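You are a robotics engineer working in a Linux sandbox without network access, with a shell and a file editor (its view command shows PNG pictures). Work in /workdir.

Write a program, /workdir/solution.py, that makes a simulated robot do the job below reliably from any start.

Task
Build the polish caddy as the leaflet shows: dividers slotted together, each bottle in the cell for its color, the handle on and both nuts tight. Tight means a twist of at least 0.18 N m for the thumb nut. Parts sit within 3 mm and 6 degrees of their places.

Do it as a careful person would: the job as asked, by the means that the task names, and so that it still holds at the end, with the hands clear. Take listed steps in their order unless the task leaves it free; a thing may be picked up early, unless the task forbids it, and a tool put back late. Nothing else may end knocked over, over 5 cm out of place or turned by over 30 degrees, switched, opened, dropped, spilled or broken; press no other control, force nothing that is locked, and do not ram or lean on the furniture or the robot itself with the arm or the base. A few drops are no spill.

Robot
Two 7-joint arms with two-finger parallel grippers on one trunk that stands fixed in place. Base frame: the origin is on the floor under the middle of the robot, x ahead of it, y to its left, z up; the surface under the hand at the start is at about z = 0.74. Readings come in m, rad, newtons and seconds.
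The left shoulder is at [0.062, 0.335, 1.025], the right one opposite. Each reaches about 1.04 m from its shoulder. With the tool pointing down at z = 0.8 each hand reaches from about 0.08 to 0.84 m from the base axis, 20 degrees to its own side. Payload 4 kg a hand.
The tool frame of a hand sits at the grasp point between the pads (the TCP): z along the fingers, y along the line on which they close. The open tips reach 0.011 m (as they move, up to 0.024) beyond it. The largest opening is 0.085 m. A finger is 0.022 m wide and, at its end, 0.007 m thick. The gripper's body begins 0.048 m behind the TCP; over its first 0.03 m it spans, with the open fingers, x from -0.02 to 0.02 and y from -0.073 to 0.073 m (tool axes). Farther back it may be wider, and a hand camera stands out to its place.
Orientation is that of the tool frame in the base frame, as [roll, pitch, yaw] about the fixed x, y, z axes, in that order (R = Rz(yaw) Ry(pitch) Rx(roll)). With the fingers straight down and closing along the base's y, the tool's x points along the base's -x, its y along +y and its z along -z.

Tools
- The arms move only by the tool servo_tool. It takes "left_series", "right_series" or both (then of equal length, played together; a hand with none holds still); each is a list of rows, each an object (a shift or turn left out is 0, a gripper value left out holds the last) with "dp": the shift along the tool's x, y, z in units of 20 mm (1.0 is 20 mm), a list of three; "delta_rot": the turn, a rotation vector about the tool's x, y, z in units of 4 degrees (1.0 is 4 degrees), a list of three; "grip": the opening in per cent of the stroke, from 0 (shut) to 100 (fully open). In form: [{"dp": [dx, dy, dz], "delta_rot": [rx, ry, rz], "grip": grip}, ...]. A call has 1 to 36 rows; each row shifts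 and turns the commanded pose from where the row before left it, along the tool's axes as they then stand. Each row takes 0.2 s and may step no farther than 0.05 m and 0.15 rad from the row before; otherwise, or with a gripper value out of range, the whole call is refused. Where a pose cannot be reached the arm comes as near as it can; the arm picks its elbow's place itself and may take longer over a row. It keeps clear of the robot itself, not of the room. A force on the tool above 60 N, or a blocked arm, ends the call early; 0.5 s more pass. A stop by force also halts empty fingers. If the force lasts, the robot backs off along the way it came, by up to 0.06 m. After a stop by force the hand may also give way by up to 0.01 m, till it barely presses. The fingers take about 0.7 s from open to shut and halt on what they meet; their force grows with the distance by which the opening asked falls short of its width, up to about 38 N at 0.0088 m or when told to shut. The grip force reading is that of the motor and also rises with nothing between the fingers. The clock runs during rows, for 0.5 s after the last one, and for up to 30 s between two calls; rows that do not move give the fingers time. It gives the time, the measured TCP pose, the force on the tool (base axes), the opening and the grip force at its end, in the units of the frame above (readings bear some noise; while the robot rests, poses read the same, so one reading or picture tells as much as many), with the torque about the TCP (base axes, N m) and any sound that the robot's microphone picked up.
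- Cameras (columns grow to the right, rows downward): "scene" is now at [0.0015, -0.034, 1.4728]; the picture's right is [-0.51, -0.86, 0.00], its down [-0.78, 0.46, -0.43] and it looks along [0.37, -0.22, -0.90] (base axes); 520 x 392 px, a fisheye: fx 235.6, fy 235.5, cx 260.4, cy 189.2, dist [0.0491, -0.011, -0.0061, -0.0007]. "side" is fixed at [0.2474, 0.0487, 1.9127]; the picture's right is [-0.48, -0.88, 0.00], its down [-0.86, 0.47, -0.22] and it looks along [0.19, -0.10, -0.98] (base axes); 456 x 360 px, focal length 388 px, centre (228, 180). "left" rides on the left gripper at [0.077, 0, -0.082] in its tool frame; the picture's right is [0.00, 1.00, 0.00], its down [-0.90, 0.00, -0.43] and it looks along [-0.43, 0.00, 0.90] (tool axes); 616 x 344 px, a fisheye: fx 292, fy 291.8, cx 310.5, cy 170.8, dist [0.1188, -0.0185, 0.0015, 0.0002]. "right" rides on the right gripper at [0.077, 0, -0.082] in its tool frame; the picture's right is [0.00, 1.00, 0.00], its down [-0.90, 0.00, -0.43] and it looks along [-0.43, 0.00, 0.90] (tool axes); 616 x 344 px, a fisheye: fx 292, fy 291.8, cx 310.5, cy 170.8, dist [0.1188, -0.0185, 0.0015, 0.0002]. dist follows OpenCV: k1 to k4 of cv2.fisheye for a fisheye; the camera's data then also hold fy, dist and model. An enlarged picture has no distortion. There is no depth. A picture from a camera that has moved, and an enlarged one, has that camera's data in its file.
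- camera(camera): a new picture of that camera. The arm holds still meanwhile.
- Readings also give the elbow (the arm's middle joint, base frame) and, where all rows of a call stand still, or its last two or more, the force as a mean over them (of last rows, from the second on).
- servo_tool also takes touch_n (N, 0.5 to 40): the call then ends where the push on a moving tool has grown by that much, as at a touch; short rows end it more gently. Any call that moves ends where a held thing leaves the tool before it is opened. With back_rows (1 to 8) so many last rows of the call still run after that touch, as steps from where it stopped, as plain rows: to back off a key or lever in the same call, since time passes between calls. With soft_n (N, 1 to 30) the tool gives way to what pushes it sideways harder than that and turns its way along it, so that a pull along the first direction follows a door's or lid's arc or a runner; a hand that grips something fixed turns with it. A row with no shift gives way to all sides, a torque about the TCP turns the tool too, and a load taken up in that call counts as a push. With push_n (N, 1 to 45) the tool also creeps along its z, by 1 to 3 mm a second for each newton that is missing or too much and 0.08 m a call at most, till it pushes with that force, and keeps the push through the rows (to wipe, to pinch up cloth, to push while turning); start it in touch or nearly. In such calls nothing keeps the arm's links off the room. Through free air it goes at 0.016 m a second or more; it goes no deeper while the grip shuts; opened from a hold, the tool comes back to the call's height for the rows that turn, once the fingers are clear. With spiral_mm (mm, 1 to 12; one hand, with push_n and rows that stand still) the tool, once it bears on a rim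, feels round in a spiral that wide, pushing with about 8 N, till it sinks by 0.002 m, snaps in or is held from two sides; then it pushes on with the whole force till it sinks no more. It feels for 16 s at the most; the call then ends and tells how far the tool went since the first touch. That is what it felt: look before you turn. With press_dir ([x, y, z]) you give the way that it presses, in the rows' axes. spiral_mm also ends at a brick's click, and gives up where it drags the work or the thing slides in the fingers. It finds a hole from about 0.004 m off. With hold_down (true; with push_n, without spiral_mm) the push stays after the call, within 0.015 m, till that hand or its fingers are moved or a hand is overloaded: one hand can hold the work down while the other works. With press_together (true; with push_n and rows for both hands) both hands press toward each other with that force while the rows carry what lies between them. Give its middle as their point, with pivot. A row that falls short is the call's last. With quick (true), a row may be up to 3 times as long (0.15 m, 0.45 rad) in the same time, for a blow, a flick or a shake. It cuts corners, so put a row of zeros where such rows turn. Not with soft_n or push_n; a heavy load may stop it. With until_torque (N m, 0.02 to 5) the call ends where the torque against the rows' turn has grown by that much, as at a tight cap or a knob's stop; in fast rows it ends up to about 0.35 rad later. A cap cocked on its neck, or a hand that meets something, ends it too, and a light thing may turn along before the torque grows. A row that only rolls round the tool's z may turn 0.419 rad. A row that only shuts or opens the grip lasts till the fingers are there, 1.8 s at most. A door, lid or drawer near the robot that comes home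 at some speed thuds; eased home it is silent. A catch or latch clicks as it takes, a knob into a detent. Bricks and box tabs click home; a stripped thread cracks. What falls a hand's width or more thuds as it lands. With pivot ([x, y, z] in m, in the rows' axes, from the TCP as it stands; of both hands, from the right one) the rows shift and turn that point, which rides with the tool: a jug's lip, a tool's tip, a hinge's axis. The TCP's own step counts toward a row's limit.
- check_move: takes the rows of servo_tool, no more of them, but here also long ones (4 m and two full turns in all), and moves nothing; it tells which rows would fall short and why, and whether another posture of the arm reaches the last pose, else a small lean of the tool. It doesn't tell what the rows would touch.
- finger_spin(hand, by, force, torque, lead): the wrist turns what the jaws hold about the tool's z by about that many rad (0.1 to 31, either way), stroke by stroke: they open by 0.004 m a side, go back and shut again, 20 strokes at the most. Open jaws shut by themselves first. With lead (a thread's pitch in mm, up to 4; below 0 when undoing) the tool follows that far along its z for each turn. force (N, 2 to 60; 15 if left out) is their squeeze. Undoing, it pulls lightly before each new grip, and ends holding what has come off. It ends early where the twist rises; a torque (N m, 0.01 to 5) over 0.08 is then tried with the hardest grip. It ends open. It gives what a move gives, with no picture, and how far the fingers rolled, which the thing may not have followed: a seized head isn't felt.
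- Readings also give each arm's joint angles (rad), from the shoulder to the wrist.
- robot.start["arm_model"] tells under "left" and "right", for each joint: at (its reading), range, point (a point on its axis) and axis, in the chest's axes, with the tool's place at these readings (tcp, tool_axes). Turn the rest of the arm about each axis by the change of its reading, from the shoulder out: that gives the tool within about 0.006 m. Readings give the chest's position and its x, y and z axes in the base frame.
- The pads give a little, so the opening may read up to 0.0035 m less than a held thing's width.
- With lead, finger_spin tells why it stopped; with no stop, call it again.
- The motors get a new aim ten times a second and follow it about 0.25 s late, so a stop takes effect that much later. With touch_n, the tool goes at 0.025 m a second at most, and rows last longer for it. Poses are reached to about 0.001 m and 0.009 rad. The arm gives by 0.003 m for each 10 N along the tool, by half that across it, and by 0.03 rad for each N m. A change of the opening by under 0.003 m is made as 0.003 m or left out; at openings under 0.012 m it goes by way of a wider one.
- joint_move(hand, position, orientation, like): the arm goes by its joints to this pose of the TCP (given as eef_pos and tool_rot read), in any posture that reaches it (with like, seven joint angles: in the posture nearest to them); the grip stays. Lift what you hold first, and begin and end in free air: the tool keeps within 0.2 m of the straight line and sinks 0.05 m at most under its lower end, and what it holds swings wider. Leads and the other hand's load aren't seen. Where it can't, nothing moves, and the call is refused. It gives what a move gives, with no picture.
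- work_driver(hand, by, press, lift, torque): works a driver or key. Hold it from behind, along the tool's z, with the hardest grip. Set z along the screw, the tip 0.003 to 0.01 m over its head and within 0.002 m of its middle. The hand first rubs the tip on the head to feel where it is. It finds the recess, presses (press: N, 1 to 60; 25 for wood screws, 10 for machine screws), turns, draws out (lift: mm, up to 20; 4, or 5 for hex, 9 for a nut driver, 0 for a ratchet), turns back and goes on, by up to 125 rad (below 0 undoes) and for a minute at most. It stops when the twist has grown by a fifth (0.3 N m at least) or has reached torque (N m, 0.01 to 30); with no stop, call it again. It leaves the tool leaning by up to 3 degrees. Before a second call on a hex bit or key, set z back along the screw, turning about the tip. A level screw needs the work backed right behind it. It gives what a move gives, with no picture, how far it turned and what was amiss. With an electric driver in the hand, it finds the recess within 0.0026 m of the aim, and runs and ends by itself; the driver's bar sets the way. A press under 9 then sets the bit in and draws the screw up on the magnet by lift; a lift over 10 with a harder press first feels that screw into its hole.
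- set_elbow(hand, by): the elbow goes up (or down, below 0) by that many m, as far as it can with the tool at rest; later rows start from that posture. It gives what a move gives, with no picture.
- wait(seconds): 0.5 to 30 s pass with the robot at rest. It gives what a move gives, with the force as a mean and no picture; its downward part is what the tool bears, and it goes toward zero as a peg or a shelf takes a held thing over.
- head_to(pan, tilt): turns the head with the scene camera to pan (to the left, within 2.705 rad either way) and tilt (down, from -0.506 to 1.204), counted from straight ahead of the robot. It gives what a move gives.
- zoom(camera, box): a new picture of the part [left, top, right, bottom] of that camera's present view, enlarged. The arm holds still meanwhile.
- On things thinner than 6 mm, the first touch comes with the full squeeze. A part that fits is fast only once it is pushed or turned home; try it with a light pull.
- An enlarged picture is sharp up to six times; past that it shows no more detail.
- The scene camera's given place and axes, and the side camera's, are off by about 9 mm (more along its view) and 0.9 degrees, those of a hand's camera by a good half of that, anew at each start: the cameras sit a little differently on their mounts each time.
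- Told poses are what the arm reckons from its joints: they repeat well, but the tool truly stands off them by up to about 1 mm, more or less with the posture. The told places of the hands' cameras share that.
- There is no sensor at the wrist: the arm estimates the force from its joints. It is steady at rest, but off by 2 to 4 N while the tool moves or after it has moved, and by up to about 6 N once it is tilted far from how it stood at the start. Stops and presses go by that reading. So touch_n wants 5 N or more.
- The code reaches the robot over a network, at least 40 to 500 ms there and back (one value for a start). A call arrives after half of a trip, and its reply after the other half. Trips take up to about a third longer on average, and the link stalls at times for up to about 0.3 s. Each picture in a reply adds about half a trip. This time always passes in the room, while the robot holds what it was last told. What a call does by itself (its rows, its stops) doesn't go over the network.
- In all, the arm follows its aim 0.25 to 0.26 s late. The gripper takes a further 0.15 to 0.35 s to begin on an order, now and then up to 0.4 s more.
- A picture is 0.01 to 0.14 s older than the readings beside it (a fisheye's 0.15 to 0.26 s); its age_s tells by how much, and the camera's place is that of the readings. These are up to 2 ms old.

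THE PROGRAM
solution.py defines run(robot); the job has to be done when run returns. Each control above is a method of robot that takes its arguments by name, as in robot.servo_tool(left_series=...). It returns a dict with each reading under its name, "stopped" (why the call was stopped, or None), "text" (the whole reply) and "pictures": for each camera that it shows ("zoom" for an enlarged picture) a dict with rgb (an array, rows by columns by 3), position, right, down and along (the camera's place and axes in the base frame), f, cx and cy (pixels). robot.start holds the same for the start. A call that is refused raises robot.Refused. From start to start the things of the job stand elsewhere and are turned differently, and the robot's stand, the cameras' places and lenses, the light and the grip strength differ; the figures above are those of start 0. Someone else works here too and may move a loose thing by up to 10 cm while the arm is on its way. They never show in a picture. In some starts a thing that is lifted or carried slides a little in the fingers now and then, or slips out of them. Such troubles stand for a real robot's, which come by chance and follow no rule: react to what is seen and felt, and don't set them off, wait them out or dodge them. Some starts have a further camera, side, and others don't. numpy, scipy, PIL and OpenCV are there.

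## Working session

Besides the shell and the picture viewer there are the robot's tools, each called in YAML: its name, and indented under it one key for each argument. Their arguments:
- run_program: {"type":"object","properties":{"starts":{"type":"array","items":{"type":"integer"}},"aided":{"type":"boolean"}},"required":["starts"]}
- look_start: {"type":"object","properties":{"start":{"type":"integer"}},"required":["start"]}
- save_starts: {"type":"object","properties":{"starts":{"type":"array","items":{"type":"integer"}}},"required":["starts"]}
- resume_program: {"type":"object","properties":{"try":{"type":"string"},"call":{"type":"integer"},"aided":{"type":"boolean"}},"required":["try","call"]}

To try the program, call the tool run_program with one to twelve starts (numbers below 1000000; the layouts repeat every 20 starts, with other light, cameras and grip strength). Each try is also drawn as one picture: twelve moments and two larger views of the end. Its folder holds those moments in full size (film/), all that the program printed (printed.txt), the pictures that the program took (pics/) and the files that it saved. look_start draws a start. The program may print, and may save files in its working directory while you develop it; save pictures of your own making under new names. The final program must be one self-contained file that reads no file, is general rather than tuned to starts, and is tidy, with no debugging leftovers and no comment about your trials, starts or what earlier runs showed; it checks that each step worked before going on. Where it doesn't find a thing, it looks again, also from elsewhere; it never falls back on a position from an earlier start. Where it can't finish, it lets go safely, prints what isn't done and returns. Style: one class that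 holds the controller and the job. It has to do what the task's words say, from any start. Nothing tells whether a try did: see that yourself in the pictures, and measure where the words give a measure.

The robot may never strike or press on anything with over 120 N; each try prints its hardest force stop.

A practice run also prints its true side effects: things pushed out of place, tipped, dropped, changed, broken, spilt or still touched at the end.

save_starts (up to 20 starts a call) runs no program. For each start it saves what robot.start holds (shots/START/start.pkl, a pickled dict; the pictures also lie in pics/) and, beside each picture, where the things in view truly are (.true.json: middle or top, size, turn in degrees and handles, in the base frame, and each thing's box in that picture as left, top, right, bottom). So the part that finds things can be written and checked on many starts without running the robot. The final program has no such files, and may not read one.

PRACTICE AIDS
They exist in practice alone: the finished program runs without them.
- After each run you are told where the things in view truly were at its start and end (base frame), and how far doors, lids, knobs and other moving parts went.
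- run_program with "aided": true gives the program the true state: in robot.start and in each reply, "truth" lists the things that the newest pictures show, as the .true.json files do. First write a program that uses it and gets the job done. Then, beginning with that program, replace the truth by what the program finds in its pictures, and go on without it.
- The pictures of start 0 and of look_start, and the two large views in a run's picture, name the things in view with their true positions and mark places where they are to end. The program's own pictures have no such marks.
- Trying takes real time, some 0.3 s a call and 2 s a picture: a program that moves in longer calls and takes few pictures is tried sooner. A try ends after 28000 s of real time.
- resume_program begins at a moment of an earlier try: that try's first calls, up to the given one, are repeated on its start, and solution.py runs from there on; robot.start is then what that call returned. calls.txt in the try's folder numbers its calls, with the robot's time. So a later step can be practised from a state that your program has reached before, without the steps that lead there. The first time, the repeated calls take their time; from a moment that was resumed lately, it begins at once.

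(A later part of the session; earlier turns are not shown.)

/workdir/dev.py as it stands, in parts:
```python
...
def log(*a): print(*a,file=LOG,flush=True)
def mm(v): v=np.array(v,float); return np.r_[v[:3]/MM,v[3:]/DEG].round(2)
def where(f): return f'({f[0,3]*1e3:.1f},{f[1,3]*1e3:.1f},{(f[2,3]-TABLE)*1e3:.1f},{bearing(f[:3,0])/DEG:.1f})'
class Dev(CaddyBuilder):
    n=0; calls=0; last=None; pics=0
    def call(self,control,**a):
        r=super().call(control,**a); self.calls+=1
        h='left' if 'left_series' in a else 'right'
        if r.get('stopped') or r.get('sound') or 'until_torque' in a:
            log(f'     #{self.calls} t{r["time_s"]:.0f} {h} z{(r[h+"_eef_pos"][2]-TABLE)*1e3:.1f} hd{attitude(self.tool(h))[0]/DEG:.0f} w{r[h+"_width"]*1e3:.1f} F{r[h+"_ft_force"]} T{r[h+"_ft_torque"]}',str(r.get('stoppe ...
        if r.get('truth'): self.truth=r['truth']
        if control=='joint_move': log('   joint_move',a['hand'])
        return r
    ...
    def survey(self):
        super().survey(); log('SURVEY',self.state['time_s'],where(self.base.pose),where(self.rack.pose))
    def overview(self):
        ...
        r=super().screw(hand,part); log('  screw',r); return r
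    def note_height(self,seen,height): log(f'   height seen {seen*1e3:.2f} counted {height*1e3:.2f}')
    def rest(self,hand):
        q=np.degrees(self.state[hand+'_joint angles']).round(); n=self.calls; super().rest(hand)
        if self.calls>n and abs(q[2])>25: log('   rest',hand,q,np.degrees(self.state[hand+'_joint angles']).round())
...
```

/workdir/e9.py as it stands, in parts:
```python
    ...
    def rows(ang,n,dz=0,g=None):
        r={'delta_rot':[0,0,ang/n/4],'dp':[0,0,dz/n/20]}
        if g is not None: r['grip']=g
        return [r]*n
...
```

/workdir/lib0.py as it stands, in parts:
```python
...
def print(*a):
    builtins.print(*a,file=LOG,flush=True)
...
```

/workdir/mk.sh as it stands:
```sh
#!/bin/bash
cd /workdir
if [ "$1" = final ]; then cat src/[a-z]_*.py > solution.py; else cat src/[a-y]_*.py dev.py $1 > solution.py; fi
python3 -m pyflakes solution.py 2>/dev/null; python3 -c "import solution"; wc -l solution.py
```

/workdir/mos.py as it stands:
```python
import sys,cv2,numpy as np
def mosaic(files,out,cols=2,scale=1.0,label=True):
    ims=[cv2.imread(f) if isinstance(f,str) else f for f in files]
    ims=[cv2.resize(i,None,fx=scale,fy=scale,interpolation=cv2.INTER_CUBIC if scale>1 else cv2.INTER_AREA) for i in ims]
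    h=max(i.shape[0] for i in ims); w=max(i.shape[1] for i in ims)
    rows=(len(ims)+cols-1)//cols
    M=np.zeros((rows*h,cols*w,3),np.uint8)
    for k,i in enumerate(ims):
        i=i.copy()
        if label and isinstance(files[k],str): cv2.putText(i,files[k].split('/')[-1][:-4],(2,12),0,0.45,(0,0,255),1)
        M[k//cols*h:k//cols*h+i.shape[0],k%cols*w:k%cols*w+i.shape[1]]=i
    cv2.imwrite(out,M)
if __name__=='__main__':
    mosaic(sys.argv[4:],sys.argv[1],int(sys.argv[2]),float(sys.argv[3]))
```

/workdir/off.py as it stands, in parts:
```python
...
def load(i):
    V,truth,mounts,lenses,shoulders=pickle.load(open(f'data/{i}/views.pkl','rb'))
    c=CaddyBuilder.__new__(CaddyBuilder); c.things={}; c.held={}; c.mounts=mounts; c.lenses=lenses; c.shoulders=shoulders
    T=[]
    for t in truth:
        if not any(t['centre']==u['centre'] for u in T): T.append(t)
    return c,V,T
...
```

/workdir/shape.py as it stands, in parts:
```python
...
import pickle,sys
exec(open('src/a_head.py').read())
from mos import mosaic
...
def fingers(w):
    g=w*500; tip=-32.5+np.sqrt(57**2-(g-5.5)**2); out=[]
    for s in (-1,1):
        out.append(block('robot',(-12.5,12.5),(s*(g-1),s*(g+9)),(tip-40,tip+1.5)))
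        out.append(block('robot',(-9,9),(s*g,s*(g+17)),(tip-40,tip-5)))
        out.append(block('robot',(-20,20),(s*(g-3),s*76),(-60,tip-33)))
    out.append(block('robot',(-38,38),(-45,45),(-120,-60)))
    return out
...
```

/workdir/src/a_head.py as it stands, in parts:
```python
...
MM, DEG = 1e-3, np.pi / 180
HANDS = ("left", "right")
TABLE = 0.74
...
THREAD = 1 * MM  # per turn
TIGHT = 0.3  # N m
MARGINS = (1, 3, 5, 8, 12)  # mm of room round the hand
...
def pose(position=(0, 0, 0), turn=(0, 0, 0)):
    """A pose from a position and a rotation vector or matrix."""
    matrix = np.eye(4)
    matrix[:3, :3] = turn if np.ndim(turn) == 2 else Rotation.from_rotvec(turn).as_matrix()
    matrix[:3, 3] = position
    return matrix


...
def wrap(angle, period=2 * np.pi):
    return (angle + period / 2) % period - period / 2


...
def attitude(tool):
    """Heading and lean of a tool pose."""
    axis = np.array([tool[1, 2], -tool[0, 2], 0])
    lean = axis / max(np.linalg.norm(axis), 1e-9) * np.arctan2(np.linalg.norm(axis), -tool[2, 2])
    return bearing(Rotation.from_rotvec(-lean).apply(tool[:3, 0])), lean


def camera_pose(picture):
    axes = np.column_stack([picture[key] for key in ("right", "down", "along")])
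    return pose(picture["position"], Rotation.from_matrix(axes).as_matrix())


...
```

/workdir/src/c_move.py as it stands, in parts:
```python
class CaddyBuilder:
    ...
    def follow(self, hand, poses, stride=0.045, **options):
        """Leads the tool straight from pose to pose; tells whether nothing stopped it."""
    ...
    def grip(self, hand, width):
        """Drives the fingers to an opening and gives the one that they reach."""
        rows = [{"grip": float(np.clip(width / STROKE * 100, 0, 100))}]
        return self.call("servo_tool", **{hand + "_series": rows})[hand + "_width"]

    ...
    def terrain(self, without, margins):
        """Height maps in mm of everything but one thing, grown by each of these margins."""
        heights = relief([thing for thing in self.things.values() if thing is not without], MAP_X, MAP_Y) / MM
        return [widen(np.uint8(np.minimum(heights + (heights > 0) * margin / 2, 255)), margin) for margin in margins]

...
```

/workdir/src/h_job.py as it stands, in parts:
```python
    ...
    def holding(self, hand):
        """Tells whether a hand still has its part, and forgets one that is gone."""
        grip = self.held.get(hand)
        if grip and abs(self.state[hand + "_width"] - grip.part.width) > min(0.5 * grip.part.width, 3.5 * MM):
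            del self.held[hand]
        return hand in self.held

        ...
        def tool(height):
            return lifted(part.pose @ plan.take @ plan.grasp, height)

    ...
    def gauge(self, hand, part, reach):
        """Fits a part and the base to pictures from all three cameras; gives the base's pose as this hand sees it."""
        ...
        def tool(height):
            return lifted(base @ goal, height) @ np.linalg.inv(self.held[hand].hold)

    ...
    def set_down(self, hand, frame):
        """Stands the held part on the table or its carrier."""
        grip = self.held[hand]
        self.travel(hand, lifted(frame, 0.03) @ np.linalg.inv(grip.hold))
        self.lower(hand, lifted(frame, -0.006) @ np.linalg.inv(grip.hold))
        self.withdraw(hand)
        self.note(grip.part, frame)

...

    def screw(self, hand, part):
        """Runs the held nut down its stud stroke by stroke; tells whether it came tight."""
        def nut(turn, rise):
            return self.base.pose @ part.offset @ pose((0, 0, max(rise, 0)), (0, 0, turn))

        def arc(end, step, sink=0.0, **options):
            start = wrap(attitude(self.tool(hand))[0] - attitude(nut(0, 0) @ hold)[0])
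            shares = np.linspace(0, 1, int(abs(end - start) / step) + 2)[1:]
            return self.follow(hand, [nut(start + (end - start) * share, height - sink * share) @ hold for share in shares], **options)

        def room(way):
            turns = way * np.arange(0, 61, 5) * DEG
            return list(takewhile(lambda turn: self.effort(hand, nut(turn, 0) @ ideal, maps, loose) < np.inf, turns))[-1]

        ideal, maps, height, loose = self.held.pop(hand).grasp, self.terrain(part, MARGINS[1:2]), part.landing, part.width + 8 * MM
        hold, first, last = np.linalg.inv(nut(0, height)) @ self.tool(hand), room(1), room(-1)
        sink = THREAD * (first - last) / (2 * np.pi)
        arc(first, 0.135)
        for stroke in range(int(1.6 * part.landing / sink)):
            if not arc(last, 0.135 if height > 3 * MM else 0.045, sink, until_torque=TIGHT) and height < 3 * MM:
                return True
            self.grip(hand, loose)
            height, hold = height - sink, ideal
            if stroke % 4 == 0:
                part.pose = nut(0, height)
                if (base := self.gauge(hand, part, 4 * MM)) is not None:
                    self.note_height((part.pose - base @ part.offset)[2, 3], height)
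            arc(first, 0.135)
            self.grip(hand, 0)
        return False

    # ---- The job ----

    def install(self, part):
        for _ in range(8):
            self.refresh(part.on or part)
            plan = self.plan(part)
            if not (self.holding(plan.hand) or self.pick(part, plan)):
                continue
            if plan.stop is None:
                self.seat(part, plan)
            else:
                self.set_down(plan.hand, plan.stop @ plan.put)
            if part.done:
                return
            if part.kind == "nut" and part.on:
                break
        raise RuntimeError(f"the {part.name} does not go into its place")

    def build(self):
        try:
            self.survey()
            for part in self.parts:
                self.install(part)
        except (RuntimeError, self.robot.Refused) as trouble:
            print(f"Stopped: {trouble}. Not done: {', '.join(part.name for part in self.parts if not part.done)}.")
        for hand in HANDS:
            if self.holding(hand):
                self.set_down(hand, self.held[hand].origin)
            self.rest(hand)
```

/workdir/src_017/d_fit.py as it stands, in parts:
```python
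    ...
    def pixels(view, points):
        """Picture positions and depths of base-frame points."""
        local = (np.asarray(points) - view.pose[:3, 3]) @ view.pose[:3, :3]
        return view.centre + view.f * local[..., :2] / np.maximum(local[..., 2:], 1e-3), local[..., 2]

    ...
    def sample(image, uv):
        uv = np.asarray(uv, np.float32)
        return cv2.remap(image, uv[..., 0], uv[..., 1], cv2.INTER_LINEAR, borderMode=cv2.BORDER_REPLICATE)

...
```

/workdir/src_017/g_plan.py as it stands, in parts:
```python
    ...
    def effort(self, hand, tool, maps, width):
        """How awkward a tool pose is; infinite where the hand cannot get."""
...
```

```bash
cd /workdir; cat > u12.py <<'EOF'
from off import *
D,S=pickle.load(open('runs/021_start1/D.pkl','rb'))
ims=[]; rows=[]
for i,d in enumerate(D):
    p=d['p']; v=Record(pose=camera_pose(p),f=p['f'],centre=np.array([p['cx'],p['cy']]))
    g=np.arange(-22,22,0.1)*MM; G=np.stack(np.broadcast_arrays(S[0,3]+g[:,None],S[1,3]+g,TABLE+0.034),2)
    top=CaddyBuilder.sample(p['rgb'],CaddyBuilder.pixels(v,G)[0])
    gray=top.mean(2); b=cv2.GaussianBlur(gray,(0,0),15)[150:290,150:290]; c=np.array(np.unravel_index(b.argmin(),b.shape))+150.
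    m=(gray<0.35*np.median(gray[150:290,150:290]))&(np.hypot(*(np.indices(gray.shape)-c[:,None,None]))<40); c=np.argwhere(m).mean(0)
    a=np.arange(720)*np.pi/360; r=np.arange(60,110,2)[:,None]
    pol=CaddyBuilder.sample(np.float32(gray),np.stack([c[1]+r*np.sin(a),c[0]+r*np.cos(a)],2)).mean(0)
    F=np.fft.rfft(np.log(pol+10)); N=np.abs(F[15:40]).argmax()+15
    rows.append((d['k'],d['a'],N,-np.angle(F[24])/24/DEG,d['w']*1e3,d['T'][2]))
    if i in(0,10,20,30): ims.append(top[:,:,::-1])
R=np.array(rows); print('N',np.bincount(R[:,2].astype(int)).nonzero())
R[:,3]=np.unwrap(R[:,3],period=15)
for k in range(3):
    r=R[R[:,0]==k]; print('tool',' '.join(f'{x:5.0f}' for x in r[:,1])); print('nut ',' '.join(f'{x:5.1f}' for x in r[:,3]-R[0,3])); print('w   ',' '.join(f'{x:5.1f}' for x in r[:,4])); print('Tz  ',' '.join(f'{x:5.2f}' for x in r[:,5]))
print([d['sound'] for d in D if d['sound']])
cv2.imwrite('v/t.jpg',np.hstack(ims))
EOF
python3 u12.py
```

```text
N (array([15, 16, 17, 18, 19, 20, 22, 23, 24, 25, 26]),)
tool     0     0    -3    -6    -9   -12   -15   -18   -21   -24   -27   -30   -33   -36   -39   -42   -45   -48   -51   -54   -57   -60   -63   -66   -69   -72   -75   -78   -81   -84   -87   -90   -90
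nut    0.0  -5.1  -7.4 -10.7 -14.2 -16.5 -19.4 -23.4 -26.1 -29.4 -32.8 -36.3 -36.5 -42.8 -40.7 -42.6 -46.4 -48.7 -50.1 -53.2 -54.9 -56.4 -57.4 -59.7 -62.4 -64.8 -68.0 -70.6 -73.6 -76.3 -79.2 -81.6 -82.0
w     33.6  26.7  26.7  26.7  26.7  26.7  26.7  26.7  26.7  26.7  26.7  26.7  26.7  26.4  26.4  26.4  26.4  26.4  26.4  26.4  26.4  26.4  26.4  26.4  26.4  26.4  26.4  26.4  26.4  26.1  26.1  26.1  34.5
Tz   -0.14 -0.15 -0.04 -0.23 -0.11 -0.04 -0.01 -0.18 -0.08  0.04  0.05 -0.10 -0.14 -0.08 -0.13 -0.14  0.00 -0.13 -0.11 -0.21  0.03 -0.15 -0.10 -0.15 -0.01  0.12 -0.01  0.03  0.01 -0.03  0.00  0.14 -0.01
tool    -0    -0    -3    -6    -9   -12   -15   -18   -21   -24   -27   -30   -33   -36   -39   -42   -45   -48   -51   -54   -57   -60   -63   -66   -69   -72   -75   -78   -81   -84   -87   -90   -90
nut  -81.8 -86.7 -89.0 -96.1 -100.5 -106.1 -110.8 -114.2 -115.9 -118.0 -116.8 -113.7 -117.1 -118.7 -114.0 -113.3 -113.6 -114.6 -114.5 -114.2 -113.8 -111.1 -111.8 -110.2 -110.3 -110.1 -110.2 -110.6 -111.0 -111.3 -111.8 -117.8 -113.4
w     34.5  26.1  26.1  26.1  26.4  26.4  26.4  26.7  26.7  26.7  26.7  26.7  26.7  26.7  26.4  26.1  26.4  26.4  26.7  26.7  26.7  26.7  26.7  26.7  26.4  26.4  26.1  26.4  26.4  26.7  26.7  26.7  33.9
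Tz   -0.06  0.04  0.23  0.12  0.17  0.24  0.24  0.09  0.35  0.18  0.15  0.07  0.03 -0.02  0.06  0.14  0.13  0.41  0.11  0.35  0.20  0.11 -0.16 -0.09 -0.08 -0.02  0.35  0.25  0.34  0.33  0.12  0.19 -0.18
tool    -0    -0    -2    -6    -9   -12   -15   -18   -21   -24   -27   -30   -33   -36   -39   -42   -45   -47   -51   -54   -57   -60   -63   -66   -69   -72   -75   -78   -81   -84   -87   -90   -91
nut  -108.3 -101.3 -106.0 -108.8 -112.1 -115.5 -117.3 -115.9 -116.1 -119.2 -121.8 -124.9 -126.6 -132.8 -127.7 -130.1 -126.1 -126.3 -129.6 -125.7 -128.0 -131.7 -127.6 -126.5 -119.6 -115.0 -118.9 -115.6 -115.7 -115.7 -115.6 -118.0 -114.8
w     33.9  26.7  26.7  26.7  26.7  26.4  26.1  26.4  26.4  26.7  26.7  26.7  26.7  26.7  26.7  26.4  26.4  26.1  26.4  26.7  26.7  26.7  26.7  26.7  26.7  26.4  26.4  26.1  26.4  26.4  26.7  26.7  33.9
Tz   -0.13 -0.07  0.04  0.05  0.09 -0.05  0.02  0.16  0.39  0.14  0.21  0.23  0.02 -0.06  0.06 -0.26 -0.06  0.08  0.18  0.27  0.14  0.27  0.21  0.15 -0.15 -0.05  0.05  0.22  0.40  0.27  0.24  0.13 -0.21
[]
```

View /workdir/v/t.jpg

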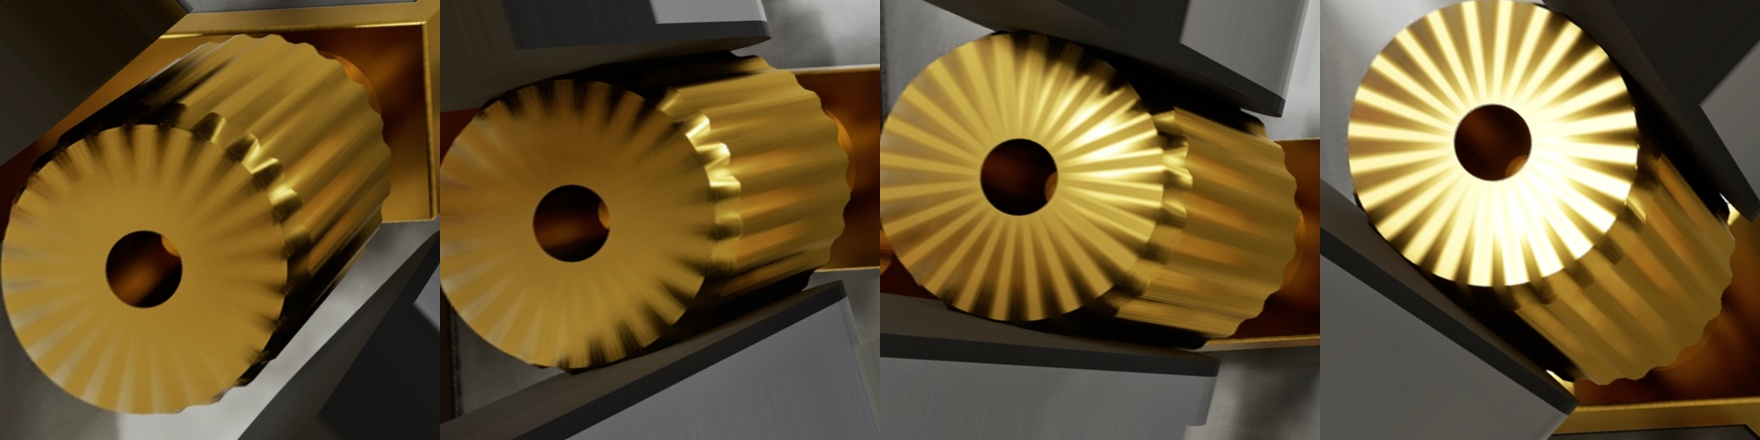

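```bash
cd /workdir
python3 - <<'EOF'
p='src/h_job.py'; s=open(p).read()
a=s.index('    def screw('); b=s.index('    # ---- The job')
s=s[:a]+'''    def screw(self, hand, part):
        """Runs the held nut down its stud stroke by stroke, until two strokes in a row feel it tight; tells whether they did.

        The arm's torque reading is rough, so the highest readings of a stroke are set against those of one with open fingers.
        """
        def nut(turn, rise):
            return self.base.pose @ part.offset @ pose((0, 0, max(rise, 0)), (0, 0, turn))

        def turn_to(end):
            start = wrap(attitude(self.tool(hand))[0] - attitude(nut(0, 0) @ hold)[0])
            turns = np.linspace(start, end, int(abs(end - start) / 0.135) + 2)[1:]
            self.follow(hand, [nut(turn, height + lead * (turn - first)) @ hold for turn in turns])
            return self.state[hand + "_ft_torque"][2]

        def twist():
            torques = sorted(turn_to(end) for end in np.linspace(first, last, 12)[1:])
            return np.mean(torques[-4:])

        def room(way):
            turns = way * np.arange(0, 61, 5) * DEG
            free = takewhile(lambda turn: self.effort(hand, nut(turn, 0) @ planned, maps, loose) < np.inf, turns)
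            return way * max(np.abs(list(free)), default=0)

        planned, maps = self.held.pop(hand).grasp, self.terrain(part, MARGINS[1:2])
        height, lead, loose = part.landing, THREAD / (2 * np.pi), part.width + 8 * MM
        hold, first, last = np.linalg.inv(nut(0, height)) @ self.tool(hand), max(room(1), 20 * DEG), min(room(-1), -20 * DEG)
        idle, tight = None, 0
        for stroke in range(int(1.7 * part.landing / lead / (first - last))):
            turn_to(first)
            if height < 1.2 * MM and idle is None:
                idle = twist()
                turn_to(first)
            self.grip(hand, 0)
            if idle is None:
                turn_to(last)
            else:
                tight = tight + 1 if self.note_twist(twist() - idle, height) > TIGHT else 0
            if tight == 2:
                return True
            self.grip(hand, loose)
            height, hold = height - lead * (first - last), planned
            if stroke % 6 == 0:
                part.pose = nut(0, height)
                self.gauge(hand, part, 3 * MM)
        return False

'''+s[b:]
s=s.replace('''            if part.done:
                return
            if part.kind == "nut" and part.on:
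                break
''','''            if part.done or (part.kind == "nut" and part.on):  # a nut on its thread would lift the base
                return
''')
a=s.index('    def build(')
s=s[:a]+'''    def build(self):
        try:
            self.survey()
            for part in self.parts:
                self.install(part)
        except (RuntimeError, self.robot.Refused) as trouble:
            print(f"Stopped: {trouble}.")
        for hand in HANDS:
            if self.holding(hand):
                self.set_down(hand, self.held[hand].origin)
            self.rest(hand)
        left = [part.name for part in self.parts if not part.done]
        print(f"Not done: {', '.join(left)}." if left else "The caddy is built.")
'''
open(p,'w').write(s)
p='src/a_head.py'; s=open(p).read()
s=s.replace('TIGHT = 0.3  # N m','TIGHT = 0.2  # N m')
open(p,'w').write(s)
p='dev.py'; s=open(p).read()
s=s.replace("    def note_height(self,seen,height): log(f'   height seen {seen*1e3:.2f} counted {height*1e3:.2f}')","    def note_twist(self,t,height): log(f'   twist {t:.2f} counted {height*1e3:.2f} grip',self.state['left_gripper_force'],self.state['right_gripper_force']); return t")
s=s.replace("def where(f)","def tilt(f): return np.degrees(np.arccos(min(f[2,2],1)))\ndef where(f)")
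open(p,'w').write(s)
EOF
./mk.sh; python3 -c "
import pickle
V,truth,*_=pickle.load(open('data/0/views.pkl','rb')); print(truth[0]); print(truth[-1])"
```

```text
1269 solution.py
{'name': 'caddy base', 'centre': [0.365, -0.08, 0.759], 'size': [0.336, 0.095, 0.038], 'yaw': 89.0, 'tilt': 0, 'foot_top_z': [0.74, 0.778]}
{'name': 'gel polish bottle', 'centre': [0.76, -0.178, 0.778], 'size': [0.033, 0.033, 0.077], 'yaw': -148.0, 'tilt': 0, 'foot_top_z': [0.74, 0.817]}
```

```bash
cd /workdir; python3 - <<'EOF'
p='dev.py'; s=open(p).read()
s=s.replace("        if r.get('truth'): self.truth=r['truth']","""        for t in r.get('truth') or []:
            x=np.array(t['centre'])
            if not any(n==t['name'] and np.abs(x-y).max()<0.004 for n,y in self.known) and not any(np.linalg.norm(self.tool(h)[:3,3]-x)<0.11 for h in self.held):
                self.known.append((t['name'],x))
                if self.surveyed: log('   TRUTH',self.calls,t['name'],t['centre'],t['yaw'],t['tilt'])""")
s=s.replace("n=0; calls=0;","known=[]; surveyed=False; n=0; calls=0;")
s=s.replace("super().survey(); log(","super().survey(); self.surveyed=True; log(")
open(p,'w').write(s)
EOF
./mk.sh
```

```text
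1273 solution.py
```

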